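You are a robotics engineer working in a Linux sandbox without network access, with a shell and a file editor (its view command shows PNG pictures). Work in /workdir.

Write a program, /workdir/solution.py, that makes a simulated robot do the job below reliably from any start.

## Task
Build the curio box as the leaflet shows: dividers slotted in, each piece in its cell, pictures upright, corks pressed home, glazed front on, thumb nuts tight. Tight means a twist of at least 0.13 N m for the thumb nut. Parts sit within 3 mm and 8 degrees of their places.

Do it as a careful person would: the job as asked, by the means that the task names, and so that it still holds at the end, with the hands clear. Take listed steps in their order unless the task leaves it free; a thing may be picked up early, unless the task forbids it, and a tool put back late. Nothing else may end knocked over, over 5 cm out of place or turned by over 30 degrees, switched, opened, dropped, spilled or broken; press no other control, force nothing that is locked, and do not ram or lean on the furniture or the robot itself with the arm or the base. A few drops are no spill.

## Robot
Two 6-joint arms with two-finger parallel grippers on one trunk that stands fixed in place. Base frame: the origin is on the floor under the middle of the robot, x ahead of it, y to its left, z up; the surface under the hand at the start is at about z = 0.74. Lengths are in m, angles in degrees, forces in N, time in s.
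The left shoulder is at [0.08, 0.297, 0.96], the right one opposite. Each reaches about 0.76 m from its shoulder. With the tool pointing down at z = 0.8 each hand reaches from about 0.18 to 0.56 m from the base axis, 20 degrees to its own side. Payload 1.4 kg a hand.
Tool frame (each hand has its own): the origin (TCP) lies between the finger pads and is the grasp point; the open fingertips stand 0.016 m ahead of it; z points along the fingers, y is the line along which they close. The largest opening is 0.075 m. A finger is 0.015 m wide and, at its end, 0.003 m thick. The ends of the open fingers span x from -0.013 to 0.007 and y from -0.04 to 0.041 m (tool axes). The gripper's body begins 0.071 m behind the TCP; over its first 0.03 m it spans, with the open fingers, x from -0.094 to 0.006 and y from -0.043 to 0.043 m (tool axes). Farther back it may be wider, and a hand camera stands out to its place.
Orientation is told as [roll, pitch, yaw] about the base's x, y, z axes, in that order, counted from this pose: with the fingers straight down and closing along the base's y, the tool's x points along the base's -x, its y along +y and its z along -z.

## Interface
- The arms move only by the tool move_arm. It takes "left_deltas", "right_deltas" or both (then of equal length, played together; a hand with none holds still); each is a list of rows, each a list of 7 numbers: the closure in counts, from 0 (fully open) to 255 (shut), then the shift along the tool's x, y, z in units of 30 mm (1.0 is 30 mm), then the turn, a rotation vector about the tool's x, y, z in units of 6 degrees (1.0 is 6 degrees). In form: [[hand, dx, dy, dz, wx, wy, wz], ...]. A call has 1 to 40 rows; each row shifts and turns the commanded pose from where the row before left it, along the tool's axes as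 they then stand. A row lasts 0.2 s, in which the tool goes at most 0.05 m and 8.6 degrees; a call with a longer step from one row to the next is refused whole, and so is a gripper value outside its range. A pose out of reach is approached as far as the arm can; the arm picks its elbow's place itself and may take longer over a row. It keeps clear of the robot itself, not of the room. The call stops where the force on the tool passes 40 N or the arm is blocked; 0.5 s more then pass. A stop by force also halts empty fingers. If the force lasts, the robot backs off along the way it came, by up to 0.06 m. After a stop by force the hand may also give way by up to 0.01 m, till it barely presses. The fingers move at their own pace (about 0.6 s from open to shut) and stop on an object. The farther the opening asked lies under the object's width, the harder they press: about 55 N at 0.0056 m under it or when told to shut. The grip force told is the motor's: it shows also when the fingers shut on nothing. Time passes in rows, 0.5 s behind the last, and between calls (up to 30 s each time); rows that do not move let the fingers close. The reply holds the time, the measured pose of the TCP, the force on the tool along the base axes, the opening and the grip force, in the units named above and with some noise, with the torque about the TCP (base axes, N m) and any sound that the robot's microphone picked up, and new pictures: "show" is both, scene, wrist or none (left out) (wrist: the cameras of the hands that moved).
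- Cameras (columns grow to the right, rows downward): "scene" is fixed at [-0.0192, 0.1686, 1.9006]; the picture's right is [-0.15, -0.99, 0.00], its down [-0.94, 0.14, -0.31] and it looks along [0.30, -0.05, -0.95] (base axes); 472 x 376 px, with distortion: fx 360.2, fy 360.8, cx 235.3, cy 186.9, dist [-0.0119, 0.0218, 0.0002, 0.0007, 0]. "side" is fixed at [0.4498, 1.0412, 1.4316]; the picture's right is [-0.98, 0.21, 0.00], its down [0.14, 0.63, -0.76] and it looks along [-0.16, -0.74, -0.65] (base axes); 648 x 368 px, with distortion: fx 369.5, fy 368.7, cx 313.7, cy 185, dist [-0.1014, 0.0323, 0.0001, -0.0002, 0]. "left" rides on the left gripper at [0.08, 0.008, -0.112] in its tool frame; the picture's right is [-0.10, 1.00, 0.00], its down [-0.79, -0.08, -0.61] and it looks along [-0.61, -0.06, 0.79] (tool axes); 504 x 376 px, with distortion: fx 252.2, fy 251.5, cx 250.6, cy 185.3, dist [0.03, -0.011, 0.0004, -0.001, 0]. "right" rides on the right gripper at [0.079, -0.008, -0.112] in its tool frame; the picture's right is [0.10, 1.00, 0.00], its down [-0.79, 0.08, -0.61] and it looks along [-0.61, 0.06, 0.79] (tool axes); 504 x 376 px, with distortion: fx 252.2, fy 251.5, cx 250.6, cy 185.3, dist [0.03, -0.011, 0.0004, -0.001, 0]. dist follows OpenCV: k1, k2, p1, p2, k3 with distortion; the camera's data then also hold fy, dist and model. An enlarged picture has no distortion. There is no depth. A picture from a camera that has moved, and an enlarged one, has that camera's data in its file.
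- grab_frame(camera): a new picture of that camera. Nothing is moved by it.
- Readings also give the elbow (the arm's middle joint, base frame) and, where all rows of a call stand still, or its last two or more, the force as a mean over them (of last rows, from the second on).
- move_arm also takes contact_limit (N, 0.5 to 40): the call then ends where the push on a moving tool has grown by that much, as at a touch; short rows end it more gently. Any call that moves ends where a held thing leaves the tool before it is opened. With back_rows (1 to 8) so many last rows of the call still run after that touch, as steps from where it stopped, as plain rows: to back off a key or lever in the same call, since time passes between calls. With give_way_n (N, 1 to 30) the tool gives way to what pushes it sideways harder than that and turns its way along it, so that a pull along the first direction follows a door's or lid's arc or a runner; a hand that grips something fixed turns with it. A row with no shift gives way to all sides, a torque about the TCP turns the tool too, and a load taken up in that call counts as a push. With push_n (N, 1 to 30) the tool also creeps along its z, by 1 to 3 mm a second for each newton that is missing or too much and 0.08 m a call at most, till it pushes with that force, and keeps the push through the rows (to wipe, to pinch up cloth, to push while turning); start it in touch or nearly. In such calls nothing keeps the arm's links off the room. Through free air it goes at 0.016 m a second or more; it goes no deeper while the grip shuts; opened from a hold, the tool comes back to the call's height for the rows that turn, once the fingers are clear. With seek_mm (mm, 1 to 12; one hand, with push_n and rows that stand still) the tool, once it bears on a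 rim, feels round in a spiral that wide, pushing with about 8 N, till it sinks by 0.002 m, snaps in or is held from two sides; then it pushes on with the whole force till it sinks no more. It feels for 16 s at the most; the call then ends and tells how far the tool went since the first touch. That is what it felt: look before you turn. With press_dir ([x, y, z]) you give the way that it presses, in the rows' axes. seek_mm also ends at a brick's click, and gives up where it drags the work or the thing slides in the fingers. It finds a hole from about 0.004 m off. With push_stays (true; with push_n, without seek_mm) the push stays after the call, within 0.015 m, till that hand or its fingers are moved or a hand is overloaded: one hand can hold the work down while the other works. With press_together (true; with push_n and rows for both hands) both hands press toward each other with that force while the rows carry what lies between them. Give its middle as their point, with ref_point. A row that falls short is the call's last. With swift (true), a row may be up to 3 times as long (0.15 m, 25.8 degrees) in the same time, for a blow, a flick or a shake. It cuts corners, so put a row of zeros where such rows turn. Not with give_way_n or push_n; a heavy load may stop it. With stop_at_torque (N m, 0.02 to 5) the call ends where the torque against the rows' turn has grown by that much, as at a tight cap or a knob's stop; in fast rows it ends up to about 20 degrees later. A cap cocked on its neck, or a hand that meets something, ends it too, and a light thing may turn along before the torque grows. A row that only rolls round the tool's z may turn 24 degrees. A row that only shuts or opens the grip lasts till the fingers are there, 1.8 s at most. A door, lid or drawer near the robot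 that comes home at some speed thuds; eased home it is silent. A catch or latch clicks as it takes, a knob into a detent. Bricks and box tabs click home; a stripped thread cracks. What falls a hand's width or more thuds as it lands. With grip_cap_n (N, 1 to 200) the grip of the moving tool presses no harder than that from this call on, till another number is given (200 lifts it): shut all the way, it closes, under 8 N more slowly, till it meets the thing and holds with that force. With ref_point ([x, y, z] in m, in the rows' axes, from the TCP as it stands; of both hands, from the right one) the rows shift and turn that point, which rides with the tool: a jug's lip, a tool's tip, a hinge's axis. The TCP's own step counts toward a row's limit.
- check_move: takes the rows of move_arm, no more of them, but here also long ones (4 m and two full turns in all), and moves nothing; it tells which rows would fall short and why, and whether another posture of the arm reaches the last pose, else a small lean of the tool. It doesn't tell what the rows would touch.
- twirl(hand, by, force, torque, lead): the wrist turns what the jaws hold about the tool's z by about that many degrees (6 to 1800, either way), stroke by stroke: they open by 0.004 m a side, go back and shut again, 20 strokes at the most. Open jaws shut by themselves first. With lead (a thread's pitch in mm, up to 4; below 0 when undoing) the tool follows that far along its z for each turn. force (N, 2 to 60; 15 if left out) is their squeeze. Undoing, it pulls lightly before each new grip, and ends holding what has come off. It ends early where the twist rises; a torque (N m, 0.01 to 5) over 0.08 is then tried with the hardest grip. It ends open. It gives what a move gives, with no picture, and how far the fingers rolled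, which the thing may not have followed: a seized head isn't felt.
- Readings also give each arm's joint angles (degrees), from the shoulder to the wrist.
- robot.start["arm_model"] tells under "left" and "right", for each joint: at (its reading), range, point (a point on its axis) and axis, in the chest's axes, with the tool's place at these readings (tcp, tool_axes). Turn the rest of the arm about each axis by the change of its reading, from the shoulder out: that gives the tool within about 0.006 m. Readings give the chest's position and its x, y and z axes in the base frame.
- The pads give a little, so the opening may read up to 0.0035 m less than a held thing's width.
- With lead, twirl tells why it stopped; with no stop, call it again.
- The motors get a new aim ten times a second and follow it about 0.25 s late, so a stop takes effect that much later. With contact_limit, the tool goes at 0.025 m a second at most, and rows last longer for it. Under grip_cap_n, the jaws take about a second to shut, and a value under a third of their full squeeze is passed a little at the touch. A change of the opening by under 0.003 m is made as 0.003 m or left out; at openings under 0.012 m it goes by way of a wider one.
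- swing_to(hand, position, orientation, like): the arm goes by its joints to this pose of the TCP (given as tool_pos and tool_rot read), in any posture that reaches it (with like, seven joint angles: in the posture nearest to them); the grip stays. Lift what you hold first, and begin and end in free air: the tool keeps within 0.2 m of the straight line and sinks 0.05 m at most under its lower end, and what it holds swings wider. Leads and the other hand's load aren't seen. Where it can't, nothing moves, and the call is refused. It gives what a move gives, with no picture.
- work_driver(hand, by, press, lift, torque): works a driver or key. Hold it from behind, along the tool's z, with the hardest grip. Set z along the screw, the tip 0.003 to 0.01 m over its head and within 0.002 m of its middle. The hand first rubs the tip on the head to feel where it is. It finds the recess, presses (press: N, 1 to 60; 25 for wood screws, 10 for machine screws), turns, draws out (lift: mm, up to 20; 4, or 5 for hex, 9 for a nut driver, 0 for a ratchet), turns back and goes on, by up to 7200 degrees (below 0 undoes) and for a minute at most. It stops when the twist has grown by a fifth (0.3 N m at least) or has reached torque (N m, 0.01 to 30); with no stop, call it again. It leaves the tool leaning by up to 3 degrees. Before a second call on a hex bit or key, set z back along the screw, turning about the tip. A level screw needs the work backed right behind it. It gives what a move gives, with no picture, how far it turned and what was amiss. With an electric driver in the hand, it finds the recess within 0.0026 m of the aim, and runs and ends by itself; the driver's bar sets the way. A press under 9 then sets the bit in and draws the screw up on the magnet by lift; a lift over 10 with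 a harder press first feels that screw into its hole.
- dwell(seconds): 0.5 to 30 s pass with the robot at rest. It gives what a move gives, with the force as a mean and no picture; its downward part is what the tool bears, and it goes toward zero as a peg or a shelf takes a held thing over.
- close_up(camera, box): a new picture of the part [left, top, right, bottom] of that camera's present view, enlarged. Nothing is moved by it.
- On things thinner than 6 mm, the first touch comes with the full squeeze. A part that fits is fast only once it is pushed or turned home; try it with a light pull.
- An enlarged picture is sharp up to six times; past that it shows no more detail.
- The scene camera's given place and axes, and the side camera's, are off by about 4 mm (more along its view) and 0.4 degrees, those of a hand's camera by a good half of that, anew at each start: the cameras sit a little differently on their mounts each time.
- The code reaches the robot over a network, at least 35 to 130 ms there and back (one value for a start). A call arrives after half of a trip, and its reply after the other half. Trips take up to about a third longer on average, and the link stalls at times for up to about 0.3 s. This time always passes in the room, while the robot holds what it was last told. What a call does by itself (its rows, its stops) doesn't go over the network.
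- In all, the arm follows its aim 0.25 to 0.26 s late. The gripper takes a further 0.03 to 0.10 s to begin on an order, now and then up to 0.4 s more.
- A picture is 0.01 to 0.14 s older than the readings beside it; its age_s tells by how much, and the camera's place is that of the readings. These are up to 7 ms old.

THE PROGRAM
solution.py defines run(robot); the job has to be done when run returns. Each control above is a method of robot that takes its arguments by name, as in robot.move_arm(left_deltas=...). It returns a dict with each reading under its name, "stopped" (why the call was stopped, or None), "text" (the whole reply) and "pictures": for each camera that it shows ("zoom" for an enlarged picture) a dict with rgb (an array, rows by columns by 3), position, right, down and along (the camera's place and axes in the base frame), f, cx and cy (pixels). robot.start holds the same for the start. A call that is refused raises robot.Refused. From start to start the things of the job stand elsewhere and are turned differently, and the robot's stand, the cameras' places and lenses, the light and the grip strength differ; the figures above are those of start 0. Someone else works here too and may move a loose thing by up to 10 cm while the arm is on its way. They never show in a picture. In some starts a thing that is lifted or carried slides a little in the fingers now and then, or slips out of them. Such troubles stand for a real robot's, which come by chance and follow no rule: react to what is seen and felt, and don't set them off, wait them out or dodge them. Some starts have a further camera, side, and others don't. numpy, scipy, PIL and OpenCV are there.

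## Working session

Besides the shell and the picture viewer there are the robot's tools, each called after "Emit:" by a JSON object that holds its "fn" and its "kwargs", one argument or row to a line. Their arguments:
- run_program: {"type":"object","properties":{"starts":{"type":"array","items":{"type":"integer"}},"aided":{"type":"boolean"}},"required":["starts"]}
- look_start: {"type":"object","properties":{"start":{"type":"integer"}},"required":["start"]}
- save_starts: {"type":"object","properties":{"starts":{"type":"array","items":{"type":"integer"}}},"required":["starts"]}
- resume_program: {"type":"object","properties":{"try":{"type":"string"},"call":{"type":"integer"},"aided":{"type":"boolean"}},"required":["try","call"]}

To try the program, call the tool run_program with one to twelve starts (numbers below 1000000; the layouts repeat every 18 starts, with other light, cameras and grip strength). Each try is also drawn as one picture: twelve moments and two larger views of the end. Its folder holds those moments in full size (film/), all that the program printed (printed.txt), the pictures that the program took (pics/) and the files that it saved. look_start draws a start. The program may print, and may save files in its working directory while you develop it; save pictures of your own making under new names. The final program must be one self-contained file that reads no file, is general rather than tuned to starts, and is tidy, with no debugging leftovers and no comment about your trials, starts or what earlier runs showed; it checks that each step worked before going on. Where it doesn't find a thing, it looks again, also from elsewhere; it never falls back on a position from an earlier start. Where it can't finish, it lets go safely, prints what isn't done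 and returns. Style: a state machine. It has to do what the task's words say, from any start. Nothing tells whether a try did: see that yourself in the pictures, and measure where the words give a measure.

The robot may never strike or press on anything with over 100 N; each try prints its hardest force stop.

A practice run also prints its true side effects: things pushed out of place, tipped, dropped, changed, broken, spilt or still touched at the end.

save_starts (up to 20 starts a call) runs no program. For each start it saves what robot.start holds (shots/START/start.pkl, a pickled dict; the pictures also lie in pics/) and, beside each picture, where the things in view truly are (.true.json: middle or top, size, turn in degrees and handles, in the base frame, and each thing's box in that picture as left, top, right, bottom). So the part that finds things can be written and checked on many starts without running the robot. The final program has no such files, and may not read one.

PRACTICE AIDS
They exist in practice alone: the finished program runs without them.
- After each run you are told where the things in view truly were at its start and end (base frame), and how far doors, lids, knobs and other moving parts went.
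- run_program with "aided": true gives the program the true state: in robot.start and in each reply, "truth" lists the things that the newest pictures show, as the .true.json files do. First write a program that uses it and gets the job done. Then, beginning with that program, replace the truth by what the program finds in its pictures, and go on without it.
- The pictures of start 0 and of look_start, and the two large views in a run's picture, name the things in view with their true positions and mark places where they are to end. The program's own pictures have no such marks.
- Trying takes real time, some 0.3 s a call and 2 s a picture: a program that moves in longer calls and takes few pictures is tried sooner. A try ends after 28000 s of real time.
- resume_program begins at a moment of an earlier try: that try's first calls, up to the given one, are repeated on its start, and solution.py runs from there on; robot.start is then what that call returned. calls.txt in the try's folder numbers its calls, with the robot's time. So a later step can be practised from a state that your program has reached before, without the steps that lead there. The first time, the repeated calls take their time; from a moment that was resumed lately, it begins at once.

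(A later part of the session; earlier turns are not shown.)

```bash
cd /workdir; wc -l src/*.py; cat src/p8*.py
```

```text
   191 src/p1_geometry.py
   326 src/p2_vision.py
   113 src/p3_models.py
   257 src/p4_arm.py
   129 src/p5_space.py
   245 src/p6_parts.py
   172 src/p7_survey.py
   291 src/p8_bench.py
   175 src/p9_insert.py
    93 src/pa_fasten.py
   456 src/pb_job.py
  2448 total


# ---------------------------------------------------------------------------------------------
# What is known of the bench

class Bench:
    """The poses of the case, the rack, the leaflet and the parts, and the ways to measure them.

    Of the fixed cameras, the one that looks down most steeply serves as the scene camera.
    """

    def __init__(self, robot):
        self.robot, self.parts, pictures = robot, kit(), robot.start["pictures"]
        self.camera = min((name for name in pictures if name not in SIDES), key=lambda name: pictures[name]["along"][2])
        self.case = self.rack = self.home = self.leaflet = self.mat = self.spaces = self.unseen = None
        self.fix, self.empty = np.eye(4), []

    def missing(self):
        return [part for part in self.parts if part.pose is None]

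    def others(self, but=None):
        return [part for part in self.parts if part is not but and part.pose is not None]

    def stock(self):
        """The dividers in the rack."""
        return [part for part in self.others() if part.kind == "divider"
                and (np.abs((inv(self.rack) @ part.pose)[:2, 3]) < [0.15, 0.048]).all()]

    def bodies(self, but=None, rack=True):
        parts = [part for part in self.others(but) if rack or part not in self.stock()]
        return [(self.case, CASE)] + [(self.rack, RACK)] * rack + [(part.pose, part.bulk) for part in parts]

    def covers(self):
        """All that stands on the mat, with the panes of the glazed front."""
        return self.bodies() + [(part.pose, FRONT_PANE) for part in self.others() if part.kind == "front"]

    def terrain(self, but=None, rack=True):
        if self.leaflet is None:
            return Terrain([])
        return Terrain(self.bodies(but, rack), self.leaflet, self.mat)

    def marks(self):
        """The case with the large parts that are built in."""
        return CASE + [Posed(part.goal, solid) for part in self.parts if part.placed and not part.small
                       for solid in part.solids]

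    def in_case(self, pose):
        return (np.abs((inv(self.case) @ pose)[:2, 3]) < [0.135, 0.072]).all()

    def rack_marks(self):
        """The rack with the dividers that are in it."""
        return RACK + [Posed(inv(self.rack) @ part.pose, solid) for part in self.stock() for solid in part.solids]

    def move_case(self, pose):
        for part in self.others() if self.case is not None else ():
            if self.in_case(part.pose):
                part.pose = pose @ inv(self.case) @ part.pose
        self.case = pose

    def move_rack(self, pose):
        if self.rack is None:
            self.rack = self.home = pose
            for part, (_, (x, y)) in zip(self.parts, RACK_SLOTS):
                part.pose = pose @ at(x * MM, y * MM, 5 * MM)
        for part in self.stock():
            part.pose = pose @ inv(self.rack) @ part.pose
        self.rack = pose

    def move_all(self, change):
        """Corrects all that the scene camera has told."""
        self.fix, self.case, self.rack, self.home, self.leaflet = (
            change @ pose for pose in (self.fix, self.case, self.rack, self.home, self.leaflet))
        self.mat, self.spaces, self.unseen = (apply(change, points) for points in (self.mat, self.spaces, self.unseen))
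        for part in self.others():
            part.pose = change @ part.pose

    def scene(self):
        picture = Picture(self.robot.grab_frame(camera=self.camera)["pictures"][self.camera])
        picture.pose = self.fix @ picture.told
        return picture

    def find_case(self, whole, hiding):
        """Finds the case in the scene picture. The first time, its size also tells the camera's true height."""
        view = Overview([whole], BENCH, hiding)
        view.keep_to(view.outline())
        contents = [Posed(part.goal, solid) for part in self.parts if part.placed and part.small for solid in part.solids]
        likeness, pose = view.find_large(self.marks() + contents, self.case)
        zoom = close_up(self.robot, self.camera, whole, apply(pose, block_hull((-160, 160), (-95, 95), (0, 60)).corners()))
        fit = Fit([zoom], pose, self.marks(), [TABLE, (pose, contents)],
                  [0.005, 0.005, 0.01 if self.case is None else 1e-4, 1e-3, 1e-3, 0.03], reach=12)
        note("find_case", likeness, fit.score, inv(pose) @ fit.pose, inv(pose if self.case is None else self.case) @ fit.pose)  #D
        if likeness < 0.5 or fit.score < 0.35:
            raise Trouble("the case isn't found")
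        if self.case is None:
            self.fix = levelled(fit.pose) @ inv(fit.pose)
            whole.pose = self.fix @ whole.told
        self.move_case(levelled(fit.pose))

    def find_leaflet(self, view, hiding):
        """Finds the leaflet, which faces the robot from behind the case."""
        fits = []
        for y in (-0.15, 0, 0.15):
            pose = on_table(self.case[0, 3] + 0.15, self.case[1, 3] + y)
            for reach, step in ((0.08, 4), (0.02, 2)):
                pose = view.match(pose, LEAFLET, reach, step)[1]
            fits.append(Fit(view.pictures[:1], pose, LEAFLET, [TABLE, (self.case, CASE), *hiding],
                            [0.01, 0.01, 0.001, 0.001, 0.001, 0.05], reach=8, blind=True))
        note("leaflet", [(fit.score, fit.count, fit.pose[:2, 3] / MM) for fit in fits])  #D
        self.leaflet = levelled(max(fits, key=lambda fit: fit.score).pose)

    def survey(self, arms):
        """Finds everything that the scene camera shows."""
        whole, hiding = self.scene(), [PLATE] + [arm_body(arm) for arm in arms]
        self.find_case(whole, hiding)
        view = Overview(scan(self.robot, self.camera, whole, BENCH), BENCH, hiding)
        self.mat = view.outline()
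        inland = cv2.erode(view.keep_to(self.mat), np.ones((21, 21)), borderValue=0) > 0
        self.spaces = view.points[::20, ::20][inland[::20, ::20]]
        view.hide([(self.case, self.marks())])
        likeness, rack = view.find_large(FULL_RACK if self.rack is None else self.rack_marks(), self.rack)
        if likeness < 0.5:
            raise Trouble("the rack isn't found")
        self.move_rack(rack)
        view.hide([(rack, FULL_RACK)], 3)
        front = next(part for part in self.parts if part.kind == "front")
        if not front.placed:
            likeness, pose = view.find_large(FRONT)
            front.pose = pose if likeness > 0.5 else None
            view.hide([(pose, FRONT_PANE)] * (likeness > 0.5), 3)
        if self.leaflet is None:
            self.find_leaflet(view, hiding)
        view.hide([(self.leaflet, EASEL)], 3)
        self.unseen = view.points[::10, ::10][(inland & ~view.seen)[::10, ::10]]
        self.assign(view, [part for part in self.parts if part.small and not part.placed])

    def assign(self, view, parts):
        """Shares out the spots in a view among these parts. A part whose place is hidden stays where it was."""
        spots = [spot for spot in view.find_small({part.name: part.solids for part in parts})
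                 if all(gap_xy(pose, max(spot.values(), key=lambda match: match[0])[1]) > 0.012 for pose in self.empty)]
        scores = np.full((len(parts), len(spots) + len(parts)), 0.58)
        for row, part in zip(scores, parts):
            row[:len(spots)] = [likeness + 0.06 * (part.pose is not None and gap_xy(part.pose, pose) < 0.02)
                                for likeness, pose in (spot[part.name] for spot in spots)]
        for part, column in zip(parts, linear_sum_assignment(scores, maximize=True)[1]):
            if column < len(spots):
                part.pose = spots[column][part.name][1]
            elif part.pose is not None and view.share(view.seen, apply(part.pose, part.middle)) > 0.7:
                part.pose = None
        note("assign", len(spots), [p.name for p in parts if p.pose is None], np.sort(scores.max(1))[:3])  #D

    def disturbed(self):
        """Whether the scene picture shows bare mat where something should be. Small parts that are gone count as missing."""
        view = Overview([self.scene()], BENCH)
        gone = [part for part in self.others() if part.small and not part.placed
                and view.share(view.bare, apply(part.pose, part.middle)) > 0.65]
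        for part in gone:
            note("gone", part.name, part.pose[:2, 3] / MM)  #D
            part.pose = None
        points = [apply(self.case, [x, y, 0.02]) for x in (-0.12, 0.12) for y in (-0.055, 0.055)]
        points += [apply(self.rack, [x, y, 0.012]) for x in (-0.135, 0.135) for y in (-0.03, 0.03)]
        points += [apply(part.pose, [x, y, 0.006]) for part in self.others() if part.kind == "front"
                   for x in (-0.133, 0.133) for y in (-0.07, 0.07)]
        shares = [view.share(view.bare, point) for point in points]
        if max(shares) > 0.4: note("disturbed", max(shares), points[int(np.argmax(shares))] / MM)  #D
        return bool(gone) or max(shares) > 0.65

    def sight(self, arm, hiding=(), fix=None):
        """A picture of the hand's camera and the tool's pose, both set right by the case that it shows, or else by `fix`."""
        picture = arm.picture()
        scenery = [TABLE, arm.hand(), *hiding] + [(part.pose, part.bulk) for part in self.parts if part.placed and part.small]
        best = None
        for reach in (9, 26):
            fit = Fit([picture], self.case, self.marks(), scenery, np.array([0.004] * 3 + [0.01] * 3) * reach / 9,
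                      axes=arm.pose, reach=reach, rounds=(4, 3, 2, 2))
            best = fit if best is None or fit.score > best.score + 0.05 else best
            if best.score > 0.55:
                break
        self.score = best.score, best.count  #D
        if best.score < 0.45: keep("sight", picture, best, scenery)  #D
        if best.score > (0.3 if fix is None else 0.4):
            fix = self.case @ inv(best.pose)
        elif fix is None:
            raise Trouble("the hand's camera doesn't show the case where it was")
        picture.pose = fix @ picture.pose
        return picture, fix @ arm.pose

    def follow_case(self, arm, tool, share=1.0):
        """Moves the case toward where the arm's readings put it, given the tool's pose from a sight."""
        self.move_case(blend(self.case, levelled(frame(self.case[:3, :3], (arm.pose @ inv(tool) @ self.case)[:3, 3])), share))

    def close_fit(self, arm, picture, tool, part, pose, sigma, axes=None, scenery=(), depths=(-4, -2, 2, 4)):
        """Fits a small part to a close-up. `sigma` holds in the tool's axes unless others are given."""
        zoom = close_up(self.robot, arm.side, picture, part.around(pose, 1.3))
        middle, scenery = apply(pose, part.middle), [arm.hand(tool, 1.0), *scenery]
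        variants = [shifted(pose, unit(middle - zoom.pose[:3, 3]) * depth * MM) for depth in depths]
        fit = Fit([zoom], pose, part.bulk, scenery, sigma, axes=frame(tool[:3, :3] if axes is None else axes, middle),
                  reach=24, blind=True, rounds=(5, 4, 3, 2), variants=variants)
        keep("close", zoom, fit, scenery, fit.score < 0.5)  #D
        return fit

    def find_rack(self, picture, hiding):
        """Measures the rack in a picture of a hand's camera. Tells whether it shows it standing on the mat."""
        around = [self.rack @ at(x * MM, y * MM, 0, turn * DEG)
                  for x in (-14, 0, 14) for y in range(-18, 19, 6) for turn in range(-6, 7, 3)]
        fits = []
        for reach, variants in ((14, ()), (8, around)):
            if not fits or fits[0].score < 0.55:
                fits.append(Fit([picture], self.rack, self.rack_marks(), [TABLE, *hiding], [0.01, 0.01, 0.001, 0.002, 0.002, 0.05],
                                reach=reach, variants=variants))
        fit = max(fits, key=lambda fit: fit.score)
        note("  rack", [fit.score for fit in fits], fit.count, inv(self.rack) @ fit.pose, "home", inv(self.home) @ fit.pose)  #D
        keep("rack", picture, fit, [TABLE, *hiding], fit.score < 0.6)  #D
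        if fit.score > 0.35:
            self.move_rack(fit.pose)
        return fit.score > 0.35

    def locate(self, arm, part):
        """Measures a part under the hand. Returns the part that it turns out to be, or None where there is none."""
        picture = arm.picture()
        if part.small and not self.in_case(part.pose):
            view = Overview([picture], part.pose[:2, 3] + np.array([[-0.09], [0.09]]), [arm.hand(), (self.rack, RACK), (self.case, CASE)])
            rivals = [rival for rival in self.parts if rival.kind == part.kind and not rival.placed]
            matches = {rival: view.match(part.pose, rival.solids, 0.016) for rival in [part] + rivals}
            note("  locate", part.name, {r.name: m[0] for r, m in matches.items()}, inv(part.pose) @ matches[part][1])  #D
            if matches[part][0] < 0.6: keep("locate", picture)  #D
            if max(likeness for likeness, _ in matches.values()) < 0.5:
                return None
            if part.kind == "block":
                zoom = close_up(self.robot, arm.side, picture, part.around(matches[part][1], 1.6))
                matches = {rival: read_block(zoom, matches[part][1], rival.name) for rival in rivals}
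                note("  read", {r.name: m[0] for r, m in matches.items()}, inv(part.pose) @ matches[part][1])  #D
                if max(likeness for likeness, _ in matches.values()) < 0.5:
                    return None
            found = max(matches, key=lambda rival: matches[rival][0] + 0.03 * (rival is part))
            part.pose, found.pose = found.pose, matches[found][1]
            part = found
        elif part in self.stock() and not self.find_rack(picture, [arm.hand()]):
            return None
        yaw = 1e-4 if part.turns is ROUND else 0.03
        scenery = [TABLE, arm.hand()] + self.bodies(part)
        fit = Fit([picture], part.pose, part.solids, scenery,
                  [0.002 if part.kind == "divider" else 0.006, 0.006, 0.001, 0.002, 0.002, yaw], reach=16 if part.kind == "front" else 6)
        note("  hover", fit.score, fit.count, inv(part.pose) @ fit.pose)  #D
        keep("hover", picture, fit, scenery, fit.score < 0.5)  #D
        if fit.score > 0.4:
            part.pose = fit.pose
        elif not part.small:
            return None
        if part.small:
            fit = self.close_fit(arm, picture, arm.pose, part, part.pose, [0.003] * 3 + [0.002, 0.002, yaw], np.eye(3))
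            note("  close", fit.score, fit.count, inv(part.pose) @ fit.pose)  #D
            if fit.score > 0.5:
                part.pose = fit.pose
        return part

    def in_place(self, arm, part):
        """Where the hand's camera shows a part that should be in its place; None where it doesn't show it there."""
        picture, tool = self.sight(arm)
        goal = self.case @ part.goal
        if part.small:
            fit = self.close_fit(arm, picture, tool, part, goal, [0.002] * 3 + [0.02, 0.02, 0.02 if part.kind == "block" else 1e-4],
                                 np.eye(3), self.bodies(part), ())
        else:
            scenery = [TABLE, arm.hand(tool)] + self.bodies(part)
            fit = Fit([picture], goal, part.solids, scenery, [0.001, 0.001, 0.003, 0.01, 0.02, 0.005], reach=5)
            keep("check", picture, fit, scenery, fit.score < 0.5)  #D
        note("  offset", fit.score, fit.count, inv(goal) @ fit.pose, self.score)  #D
        return fit.pose if fit.score > 0.3 else None

    def blind_spots(self):
        """Groups of points on the free mat that the scene camera hasn't shown, the largest first."""
        terrain = Terrain(self.covers(), self.leaflet, self.mat)
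        points, groups = np.array([point for point in self.unseen if terrain.clearance(point[None] - 8 * MM * UP, 7)]), []
        while len(points) > 3:
            near = norm(points[:, None] - points) < 0.09
            near = near[near.sum(1).argmax()]
            groups.append(points[near][::1 + near.sum() // 12])
            points = points[~near]
        return groups

    def stages(self, part):
        """Places to put a part down on its way: free slots for a short divider, free spots on the mat for a small part."""
        if part.name == "short divider":
            return [self.case @ twin.goal for twin in self.parts if twin.name == part.name and twin is not part
                    and not any(gap_xy(other.pose, self.case @ twin.goal) < 0.01 for other in self.others() if other.name == part.name)]
        terrain, spots = self.terrain(), []
        disc = np.array([[r * np.cos(a), r * np.sin(a), 0.002] for r in (0.008, 0.02, 0.032) for a in ROUND])
        for x, y, _ in sorted(self.spaces, key=lambda space: norm(space[:2] - [0.33, 0])) if part.small else ():
            if len(spots) < 20 and terrain.clearance(apply(on_table(x, y), disc), 7):
                spots.append(on_table(x, y))
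        return [spot @ at(yaw=yaw) for spot in spots for yaw in (ROUND[::2] if part.kind == "block" else [0])]
```

```bash
cd /workdir; cat src/pb*.py
```

```text
# ---------------------------------------------------------------------------------------------
# The job

PARKED = {side: np.array([sign * 80, 5, 94, 72, 0, 0]) * DEG for side, sign in zip(SIDES, (1, -1))}


def calibration_views(arm, case, terrain, count):
    """Joint readings, as different as can be, at which the hand's camera shows the case."""
    views = []
    for yaw, lean, bank, distance, x in itertools.product((0, -35, 35, -70, 70), (20, 0, 40), (0, -20, 20),
                                                          (0.22, 0.19, 0.26), (0, -0.06, 0.06)):
        axes = pointing(bearing(arm.side, case[:3, 3]) + yaw * DEG, lean * DEG, bank * DEG)
        pose = looking_at(arm, apply(case, [x, 0, 0.02]), axes, distance)
        q = arm.angles(pose)
        if arm.slack(q) > 4 * DEG and terrain.clearance(body_points(arm, q) - UP * 0.03, 12):
            views.append(q)
    chosen = views[:1]
    while len(chosen) < min(count, len(views)):
        chosen.append(max(views, key=lambda q: norm((chosen - q) * [3, 2, 1.5, 1, 1, 0.6]).min()))
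    return chosen


def learn_from_view(arm, known):
    """Takes the case and the fingers in the hand's picture into the calibration, which has had `known` such views."""
    calibration, picture, best = arm.calibration, arm.picture(), None
    for roll in (0, -3, 3, -6, 6) if known < 3 else (0,):
        start = picture.pose @ at(yaw=roll * DEG) @ inv(picture.pose) @ calibration.case()
        fit = Fit([picture], start, CASE, [TABLE, arm.hand()], [0.02] * 3 + [0.1] * 3, axes=arm.pose,
                  reach=56 if known < 2 else 30, rounds=(8, 6, 4, 3, 2, 2))
        best = fit if best is None or fit.score > best.score else best
        if best.score > 0.75:
            break
    note("  view", known, best.score, best.count, inv(arm.pose) @ best.pose @ inv(calibration.case()) @ arm.pose)  #D
    keep("view", picture, best, [TABLE, arm.hand()], best.score < 0.65)  #D
    if best.score < 0.65 or not calibration.update(arm.side, arm.q, best, calibration.case, [0.5 * MM] * 3 + [0.1 * DEG] * 3):
        return False
    picture.pose, ends, roots = arm.camera, finger_models(75, FINGER), finger_models(75)
    fit = Fit([picture], arm.pose, ends[:6] + ends[8:14], [TABLE, (arm.pose, roots[6:8] + roots[14:] + [PALM])],
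              [0.004] * 3 + [0.002] * 3, reach=0 if known else 12)
    note("  fingers", fit.score, inv(arm.pose) @ fit.pose)  #D
    if fit.score > 0.6:
        calibration.update(arm.side, arm.q, fit, lambda state: calibration.tool(arm.side, arm.q, state),
                           [0.3 * MM] * 3 + [5 * DEG] * 3)
    return True


class Job:
    """The state machine. Each state does one step, checks it, and returns the next state.

    `part` is the part in work, `route` its way, and `held` its pose in the tool's frame while it is in the jaws.
    """
    TRIES = 10

    def __init__(self, robot):
        self.robot, self.bench, self.calibration = robot, Bench(robot), Calibration()
        self.arms = [Arm(robot, side, self.calibration) for side in SIDES]
        self.part, self.route, self.held, self.origin, self.calibrated = self.bench.parts[0], None, None, None, False

    def run(self):
        state = self.survey
        state = resumed(self, state)  #D
        while state:
            try:
                entered(self, state)  #D
                state = state()
            except (Trouble, self.robot.Refused) as trouble:
                print(f"{self.part.name}: {trouble}")
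                note("TROUBLE", self.part.name, str(trouble))  #D
                state = self.retry(self.recover) if state != self.finish else None
            except Exception:  #D
                state = crashed(self)  #D
        undone = [part.name for part in self.bench.parts if not part.done]
        print("Not done: " + ", ".join(undone) if undone else "The curio box is built.")

    def retry(self, state, count=1):
        """Counts a try at the part in work, and leads on to this state while tries are left."""
        self.part.tries += count
        return state if self.part.tries <= self.TRIES else self.finish

    def other(self, arm):
        return self.arms[arm is self.arms[0]]

    def swing(self, arm, q):
        waypoints = plan_swing(arm, q, self.bench.terrain(), self.other(arm))
        if waypoints is None:
            raise Trouble(f"the {arm.side} arm has no free way")
        arm.swing(*waypoints, pause=2)

    def go(self, arm, pose):
        self.swing(arm, arm.angles(pose))

    def park(self, *arms):
        for arm in sorted(arms, key=lambda arm: -arm.pose[2, 3]):
            if np.abs(arm.q - PARKED[arm.side]).max() > 8 * DEG:
                self.swing(arm, PARKED[arm.side])
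            if not arm.in_step or norm((arm.command - arm.reading)[:3, 3]) > 0.012:
                arm.get_in_step()

    def look_from(self, arm, pose):
        self.park(self.other(arm))
        arm.jaws(0.075)
        self.go(arm, pose)

    def take_hold(self):
        """Comes down on the part and shuts the jaws on it."""
        part, route, arm = self.part, self.route, self.route.arm
        self.origin = part.pose @ route.touch
        arm.settle(raised(self.origin, 0.027), 1.5 * MM, 3 * MM)
        arm.nudge(self.origin, pause=1)
        arm.settle(self.origin, 1.2 * MM)
        note("  at grip", inv(self.origin) @ arm.pose, arm.force)  #D
        arm.jaws(0, grip_cap_n=40 if part.small else 200)
        note("  shut", arm.width / MM, arm.reply[arm.side + "_finger_force"], inv(self.origin) @ arm.pose, arm.force)  #D
        if not self.holds() or arm.width > part.width(route.grip) + 3 * MM:
            raise Trouble("the jaws haven't shut on it")

    def holds(self):
        return self.route.arm.width > max(self.part.width(self.route.grip) - 5 * MM, MM)

    def let_go(self, pose, opening=16 * MM):
        """Opens the jaws on a part that stands at this pose, and draws the hand up."""
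        arm = self.route.arm
        arm.swing(inverse(arm.side, blend(arm.command, arm.reading, 0.7)))
        arm.jaws(max(arm.width + RELEASE + MM, opening))
        self.part.pose, self.held, arm.load = pose, None, NO_LOAD
        arm.line(raised(arm.pose, 0.06))

    def follow_case(self, before):
        """Keeps the route's end in the case, which stood at `before`."""
        if self.bench.in_case(self.bench.case @ inv(before) @ self.route.end):
            self.route = self.route._replace(end=self.bench.case @ inv(before) @ self.route.end)

    # The states

    def survey(self):
        self.park(*self.arms)
        self.bench.survey(self.arms)
        if not self.calibrated:
            return self.calibrate
        return self.search if self.bench.missing() else self.choose

    def calibrate(self):
        bench = self.bench
        self.calibration.expect_case(bench.case)
        for arm in self.arms:
            self.park(self.other(arm))
            known = 0
            for q in calibration_views(arm, bench.case, bench.terrain(), 12):
                if known < 7:
                    self.swing(arm, q)
                    arm.swing(pause=6 if known < 2 else 0)
                    known += learn_from_view(arm, known)
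            if known < 4:
                raise Trouble(f"the {arm.side} camera doesn't show the case")
        note("calibrated", inv(bench.case) @ self.calibration.case(), self.calibration.state[:20] / MM, self.calibration.state[20:40] / MM)  #D
        bench.move_all(self.calibration.case() @ inv(bench.case))
        self.calibrated = True
        return self.search if bench.missing() else self.choose

    def search(self):
        """Looks with the hands' cameras for the parts that the scene camera doesn't show."""
        bench = self.bench
        for points in bench.blind_spots():
            wanted = [part for part in bench.missing() if part.small]
            for arm, pose in viewpoints(self.arms, points, bench.terrain())[:1] if wanted else ():
                self.look_from(arm, pose)
                picture = arm.picture()
                area = points[:, :2].mean(0) + np.array([[-0.15], [0.15]])
                view = Overview([picture], area, [PLATE, arm.hand(), (bench.leaflet, EASEL)])
                view.keep_to(bench.mat)
                view.hide(bench.covers(), 3)
                note("  search", points.mean(0) / MM, len(points))  #D
                keep("search", picture)  #D
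                bench.assign(view, wanted)
        if bench.missing():
            bench.empty.clear()
        return self.choose

    def choose(self):
        """Takes up the next part of the leaflet, and of several like pieces the one that is easiest to get."""
        bench = self.bench
        waiting = [part for part in bench.parts if not part.done]
        if not waiting:
            return self.finish
        part = waiting[0]
        if part.name == "short divider":
            part = max((twin for twin in waiting if twin.name == part.name), key=lambda twin: gap_xy(bench.case @ twin.goal, bench.rack))
        self.part = part
        if part.placed:
            return self.press if part.kind == "cork" else self.screw
        pieces = [twin for twin in waiting if twin.name == part.name and twin.pose is not None]
        if not pieces or bench.disturbed():
            return self.retry(self.survey)
        stages, routes = bench.stages(part), {}
        for piece in pieces:
            router = Router(self.arms, part, bench.case @ part.goal, bench.terrain(piece))
            route = router.best(piece.pose, stages)
            if route is None and part.small and not any(routes.values()):
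                route = plan_drag(self.arms, part, piece.pose, router)
            note("  route", piece.pose[:2, 3] / MM, route and (route.cost, route.deed, route.arm.side, np.arccos(-route.grip[2, 2]) / DEG, route.grip[0, 3] / MM, np.arcsin(route.touch[2, 1]) / DEG, route.end[:2, 3] / MM))  #D
            routes[piece] = route
        stock, handle = [piece for piece in pieces if piece in bench.stock()], None
        if stock and (astray(bench.rack, bench.home) or not all(routes.values())):
            handle = min(bench.stock(), key=lambda piece: piece.pose[0, 3])
            if not any(route for piece, route in routes.items() if piece is not handle):
                shift = plan_shift(self.arms, bench, handle, [piece for piece in stock if piece is not handle] or stock)
                note("  shift", shift and (shift.cost, inv(bench.home) @ shift.end @ inv(handle.pose) @ bench.rack, np.arcsin(shift.touch[2, 1]) / DEG))  #D
                if shift:
                    self.part, self.route = handle, shift
                    return self.approach
        options = [(route.cost - 20 * bench.in_case(piece.pose) + 50 * (route.deed == "drag" or piece is handle), route, piece)
                   for piece, route in routes.items() if route]
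        if not options:
            print(f"{part.name}: it is out of reach")
            return self.retry(self.survey, 3)
        _, self.route, piece = min(options, key=lambda option: option[0])
        part.pose, piece.pose = piece.pose, part.pose
        return self.approach

    def approach(self):
        """Brings the hand over the part and measures it."""
        part, route, arm, expected = self.part, self.route, self.route.arm, self.part.pose
        self.park(self.other(arm))
        arm.jaws(0 if route.deed == "drag" else part.opening(route.touch), grip_cap_n=200)
        self.go(arm, raised(expected @ route.touch, 0.07 if route.deed == "drag" else HOVER))
        found = self.bench.locate(arm, part)
        if found is None:
            self.bench.empty.append(expected)
            part.pose = None if part.small else expected
            return self.retry(self.survey)
        if found is not part or gap_yaw(part.pose, expected) > 12 * DEG or arm.slack(arm.angles(part.pose @ route.touch)) < DEG:
            return self.retry(self.choose)
        return {"drag": self.drag, "shift": self.shift}.get(route.deed, self.grip)

    def drag(self):
        """Draws a far part nearer, with a light touch on its far edge."""
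        part, arm = self.part, self.route.arm
        start, way = part.pose @ self.route.touch, (self.route.end - part.pose)[:3, 3] * [1, 1, 0]
        note("  true", true_at(part.name, part.pose, self.robot))  #D
        arm.line(raised(start, 0.02))
        arm.settle(raised(start, 0.008), MM, 2 * MM)
        note("  at drag", inv(start) @ arm.pose, arm.force)  #D
        press = 3
        arm.swing(*(arm.leaning(arm.angles(start), FINGERTIP, -UP * force) for force in np.linspace(0, press, 5)), pause=2)
        note("  touch", (arm.pose[:3, 3] - start[:3, 3]) / MM, arm.force, true_at(part.name, part.pose, self.robot))  #D
        before = arm.pose
        for share in np.arange(1, 4) / 3:
            arm.swing(*(arm.leaning(arm.angles(shifted(start, way * s)), FINGERTIP, -UP * press) for s in np.linspace(share - 1 / 3, share, 5)[1:]))
            note("  pulled", (arm.pose[:3, 3] - start[:3, 3]) / MM, arm.force, true_at(part.name, part.pose, self.robot))  #D
            keep("pull", arm.picture())  #D
        part.pose = levelled(shifted(part.pose, arm.pose[:3, 3] - before[:3, 3]))
        arm.line(raised(arm.pose, 0.01), raised(arm.pose, 0.06), step=15 * MM)
        note("  dragged", true_at(part.name, part.pose, self.robot))  #D
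        return self.retry(self.choose)

    def shift(self):
        """Slides the rack over the mat, holding it by one of its dividers."""
        bench, part, route, arm = self.bench, self.part, self.route, self.route.arm
        seat, end = inv(bench.rack) @ part.pose, route.end @ route.touch
        end = shifted(end, (route.end - end @ inv(route.grip))[:3, 3] * [1, 1, 0] + 2 * MM * UP)
        self.take_hold()
        note("  rack truth", true_rack(self.robot))  #D
        arm.line(end, step=8 * MM, turn=2 * DEG)
        arm.settle(end, 2 * MM, 4 * MM, 3)
        note("  shifted", inv(end) @ arm.pose, arm.force, arm.width / MM, true_rack(self.robot))  #D
        bench.move_rack(levelled(arm.pose @ inv(route.grip) @ inv(seat)))
        self.let_go(part.pose, 24 * MM)
        if not bench.find_rack(arm.picture(), [arm.hand()]):
            raise Trouble("the rack isn't where it was put")
        note("  rack truth", true_rack(self.robot))  #D
        return self.retry(self.choose)

    def grip(self):
        """Takes the part, lifts it and measures how it sits in the fingers."""
        bench, part, route, arm = self.bench, self.part, self.route, self.route.arm
        racked = part in bench.stock()
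        self.take_hold()
        self.held = part.pinched(inv(arm.pose) @ part.pose, route.grip[:3, 1])
        part.pose, arm.load = None, apply(self.held, part.outline)
        if part.small:
            self.measure_held([0.002, 0.0005, 0.002, 0.01, 0.004, 0.01], (-4, -2, 2, 4))
        arm.line(raised(self.origin, HOVER + 0.012), step=10 * MM)
        if part.small:
            self.measure_held([0.001, 0.0005, 0.001, 0.01, 0.004, 0.01], ())
        if not self.holds():
            raise Trouble("it hasn't come along")
        if racked and not bench.find_rack(arm.picture(), [arm.hand(), (arm.pose @ self.held, part.bulk)]):
            note("  RACK NOT SEEN", true_rack(self.robot))  #D
        return self.carry()

    def carry(self):
        return self.put_down if self.route.deed == "stage" and self.part.small else self.insert

    def measure_held(self, sigma, depths):
        arm = self.route.arm
        fit = self.bench.close_fit(arm, arm.picture(), arm.pose, self.part, arm.pose @ self.held, sigma, depths=depths)
        note("  held", fit.score, fit.count, inv(arm.pose) @ fit.pose @ inv(self.held), "ideal", inv(arm.pose) @ fit.pose @ self.route.grip)  #D
        if fit.score > 0.45:
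            self.held = inv(arm.pose) @ fit.pose

    def put_down(self):
        """Sets the part on the mat, from where it is taken again with another grip or by the other hand."""
        arm = self.route.arm
        target = self.route.end @ inv(self.held)
        self.go(arm, raised(target, HOVER))
        arm.settle(raised(target, 0.012), 2 * MM, 3 * MM)
        arm.settle(raised(target, -0.003), 2 * MM, MM, 4)
        note("  down", inv(target) @ arm.pose, arm.force)  #D
        self.let_go(levelled(arm.pose @ self.held))
        return self.retry(self.choose)

    def insert(self):
        """Brings the part over its place and feeds it in."""
        bench, part, route, arm = self.bench, self.part, self.route, self.route.arm
        helper = None if part.small else self.other(arm)
        self.go(arm, raised(route.end, max(0.065, part.entry - part.goal[2, 3] + 0.04)) @ inv(self.held))
        tool, before = bench.sight(arm, [(arm.pose @ self.held, part.bulk)])[1], bench.case
        note("  over", inv(tool) @ arm.pose, bench.score)  #D
        if gap_xy(tool, arm.pose) > 5 * MM:
            bench.follow_case(arm, tool)
            self.follow_case(before)
        insertion = Insertion(bench, arm, helper, part, self.held, self.route.end)
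        if helper:
            stand = insertion.helper_pose(bench.terrain())
            if stand is None:
                insertion.helper = None
            else:
                helper.jaws(0.075)
                self.go(helper, stand)
        insertion.look(wide=True)
        seated = insertion.slot_in() if part.kind == "divider" else insertion.drop_in()
        self.held = insertion.held
        if not seated:
            raise Trouble("it doesn't go in")
        if part.kind == "nut":
            return self.start_nut
        self.let_go(insertion.goal)
        return self.check if route.deed == "insert" else self.retry(self.choose)

    def check(self):
        """Looks whether the part has stayed in its place, from a second side if it doesn't seem so."""
        bench, part = self.bench, self.part
        goal = bench.case @ part.goal

        def home(pose):
            return pose is not None and norm(apply(pose, part.points) - apply(goal, part.points)).max() < 3.5 * MM

        pose = bench.in_place(self.route.arm, part)
        note("  true", true_of(part.name, part.pose))  #D
        if not home(pose):
            top = apply(goal, part.points[part.points[:, 2] > part.points[:, 2].max() - MM])
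            for arm, stand in viewpoints(self.arms, raised(np.eye(4), 0.003)[:3, 3] + top, bench.terrain())[:1]:
                self.look_from(arm, stand)
                pose = bench.in_place(arm, part)
        if not home(pose):
            part.pose = pose
            raise Trouble("it isn't in its place")
        part.pose, part.placed, part.done = goal, True, part.kind != "cork"
        return self.choose

    def press(self):
        """Presses a cork home."""
        bench, cork = self.bench, self.part
        top, terrain, options = apply(cork.pose, [0, 0, 0.016]), bench.terrain(), []
        for arm, lean, yaw in itertools.product(self.arms, (15, 25, 35), (0, -25, 25)):
            axes = pointing(bearing(arm.side, top) + yaw * DEG, lean * DEG)
            pose = frame(axes, top - axes @ FINGERTIP)
            options.append((strain(arm, raised(pose, 0.004), 0, terrain) + 0.2 * lean + 0.1 * abs(yaw) + (arm is not self.route.arm), arm, pose))
        cost, arm, pose = min(options, key=lambda option: option[0])
        note("  press with", cost, arm.side, np.arccos(-pose[2, 2]) / DEG, arm.angles(pose) / DEG)  #D
        if cost == np.inf:
            raise Trouble("no hand gets at it")
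        self.park(self.other(arm))
        arm.jaws(0, grip_cap_n=200)
        self.go(arm, raised(pose, HOVER))
        if not press_cork(bench, arm, pose):
            raise Trouble("it hasn't gone home")
        cork.goal = at(*cork.goal[:2, 3], CORK_HOME * MM)
        cork.pose, cork.done = bench.case @ cork.goal, True
        return self.choose

    def start_nut(self):
        """Gives a nut its first turn before the jaws let go of it."""
        bench, nut, arm = self.bench, self.part, self.route.arm
        self.held, arm.load, nut.pose, nut.placed = None, NO_LOAD, bench.case @ nut.goal, True
        bench.follow_case(arm, bench.sight(arm)[1])
        screwing = Screwing(bench, arm, nut, self.route.grip)
        if screwing.grasp():
            screwing.turn()
        screwing.back()
        return self.tighten(screwing)

    def screw(self):
        """Comes back to a nut that is on its stud."""
        arm = self.route.arm
        screwing = Screwing(self.bench, arm, self.part, self.route.grip)
        start = screwing.tool_at(0)
        self.park(self.other(arm))
        arm.jaws(NUT_OPENING)
        self.go(arm, raised(start, HOVER))
        arm.line(raised(start, 0.012))
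        arm.settle(start)
        return self.tighten(screwing)

    def tighten(self, screwing):
        nut, arm, unseen = self.part, screwing.arm, 0
        for _ in range(int(3600 * DEG / screwing.angle)):
            unseen = 0 if screwing.measure() else unseen + 1
            if unseen > 3 or not screwing.grasp():
                if unseen:
                    nut.pose, nut.placed = None, False
                raise Trouble("it isn't seen on its stud" if unseen else "the jaws have missed it")
            if screwing.turn():
                arm.jaws(NUT_OPENING)
                nut.goal = at(*nut.goal[:2, 3], NUT_SEATED * MM)
                nut.pose, nut.done = self.bench.case @ nut.goal, True
                arm.line(raised(arm.pose, 0.06), pause=2)
                arm.get_in_step()
                return self.choose
            screwing.back()
        raise Trouble("it doesn't get tight")

    def recover(self):
        """Draws the hands up. A part that is still held goes on its way; else the bench is surveyed anew."""
        if self.held is not None and not self.holds():
            self.held, self.route.arm.load = None, NO_LOAD
        for arm in sorted(self.arms, key=lambda arm: -arm.pose[2, 3]):
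            with contextlib.suppress(Trouble):
                if arm.pose[2, 3] < TABLE_Z + 0.11:
                    if arm.closure == 255 and arm.width > MM and not len(arm.load):
                        arm.jaws(arm.width + 0.012)
                    arm.line(raised(arm.pose, 0.05))
                self.park(arm)
        if self.held is None:
            return self.survey
        self.park(*self.arms)
        before = self.bench.case
        self.bench.find_case(self.bench.scene(), [PLATE] + [arm_body(arm) for arm in self.arms])
        self.follow_case(before)
        return self.carry()

    def finish(self):
        """Puts back what is still held, and takes the hands clear."""
        if self.held is not None:
            self.go(self.route.arm, raised(self.origin, HOVER))
            self.route.arm.settle(raised(self.origin, 0.015))
            self.route.arm.settle(self.origin, 1.5 * MM, tries=3)
            self.let_go(self.route.arm.pose @ self.held)
        self.park(*self.arms)


def run(robot):
    robot = Logged(robot)  #D
    Job(robot).run()
```

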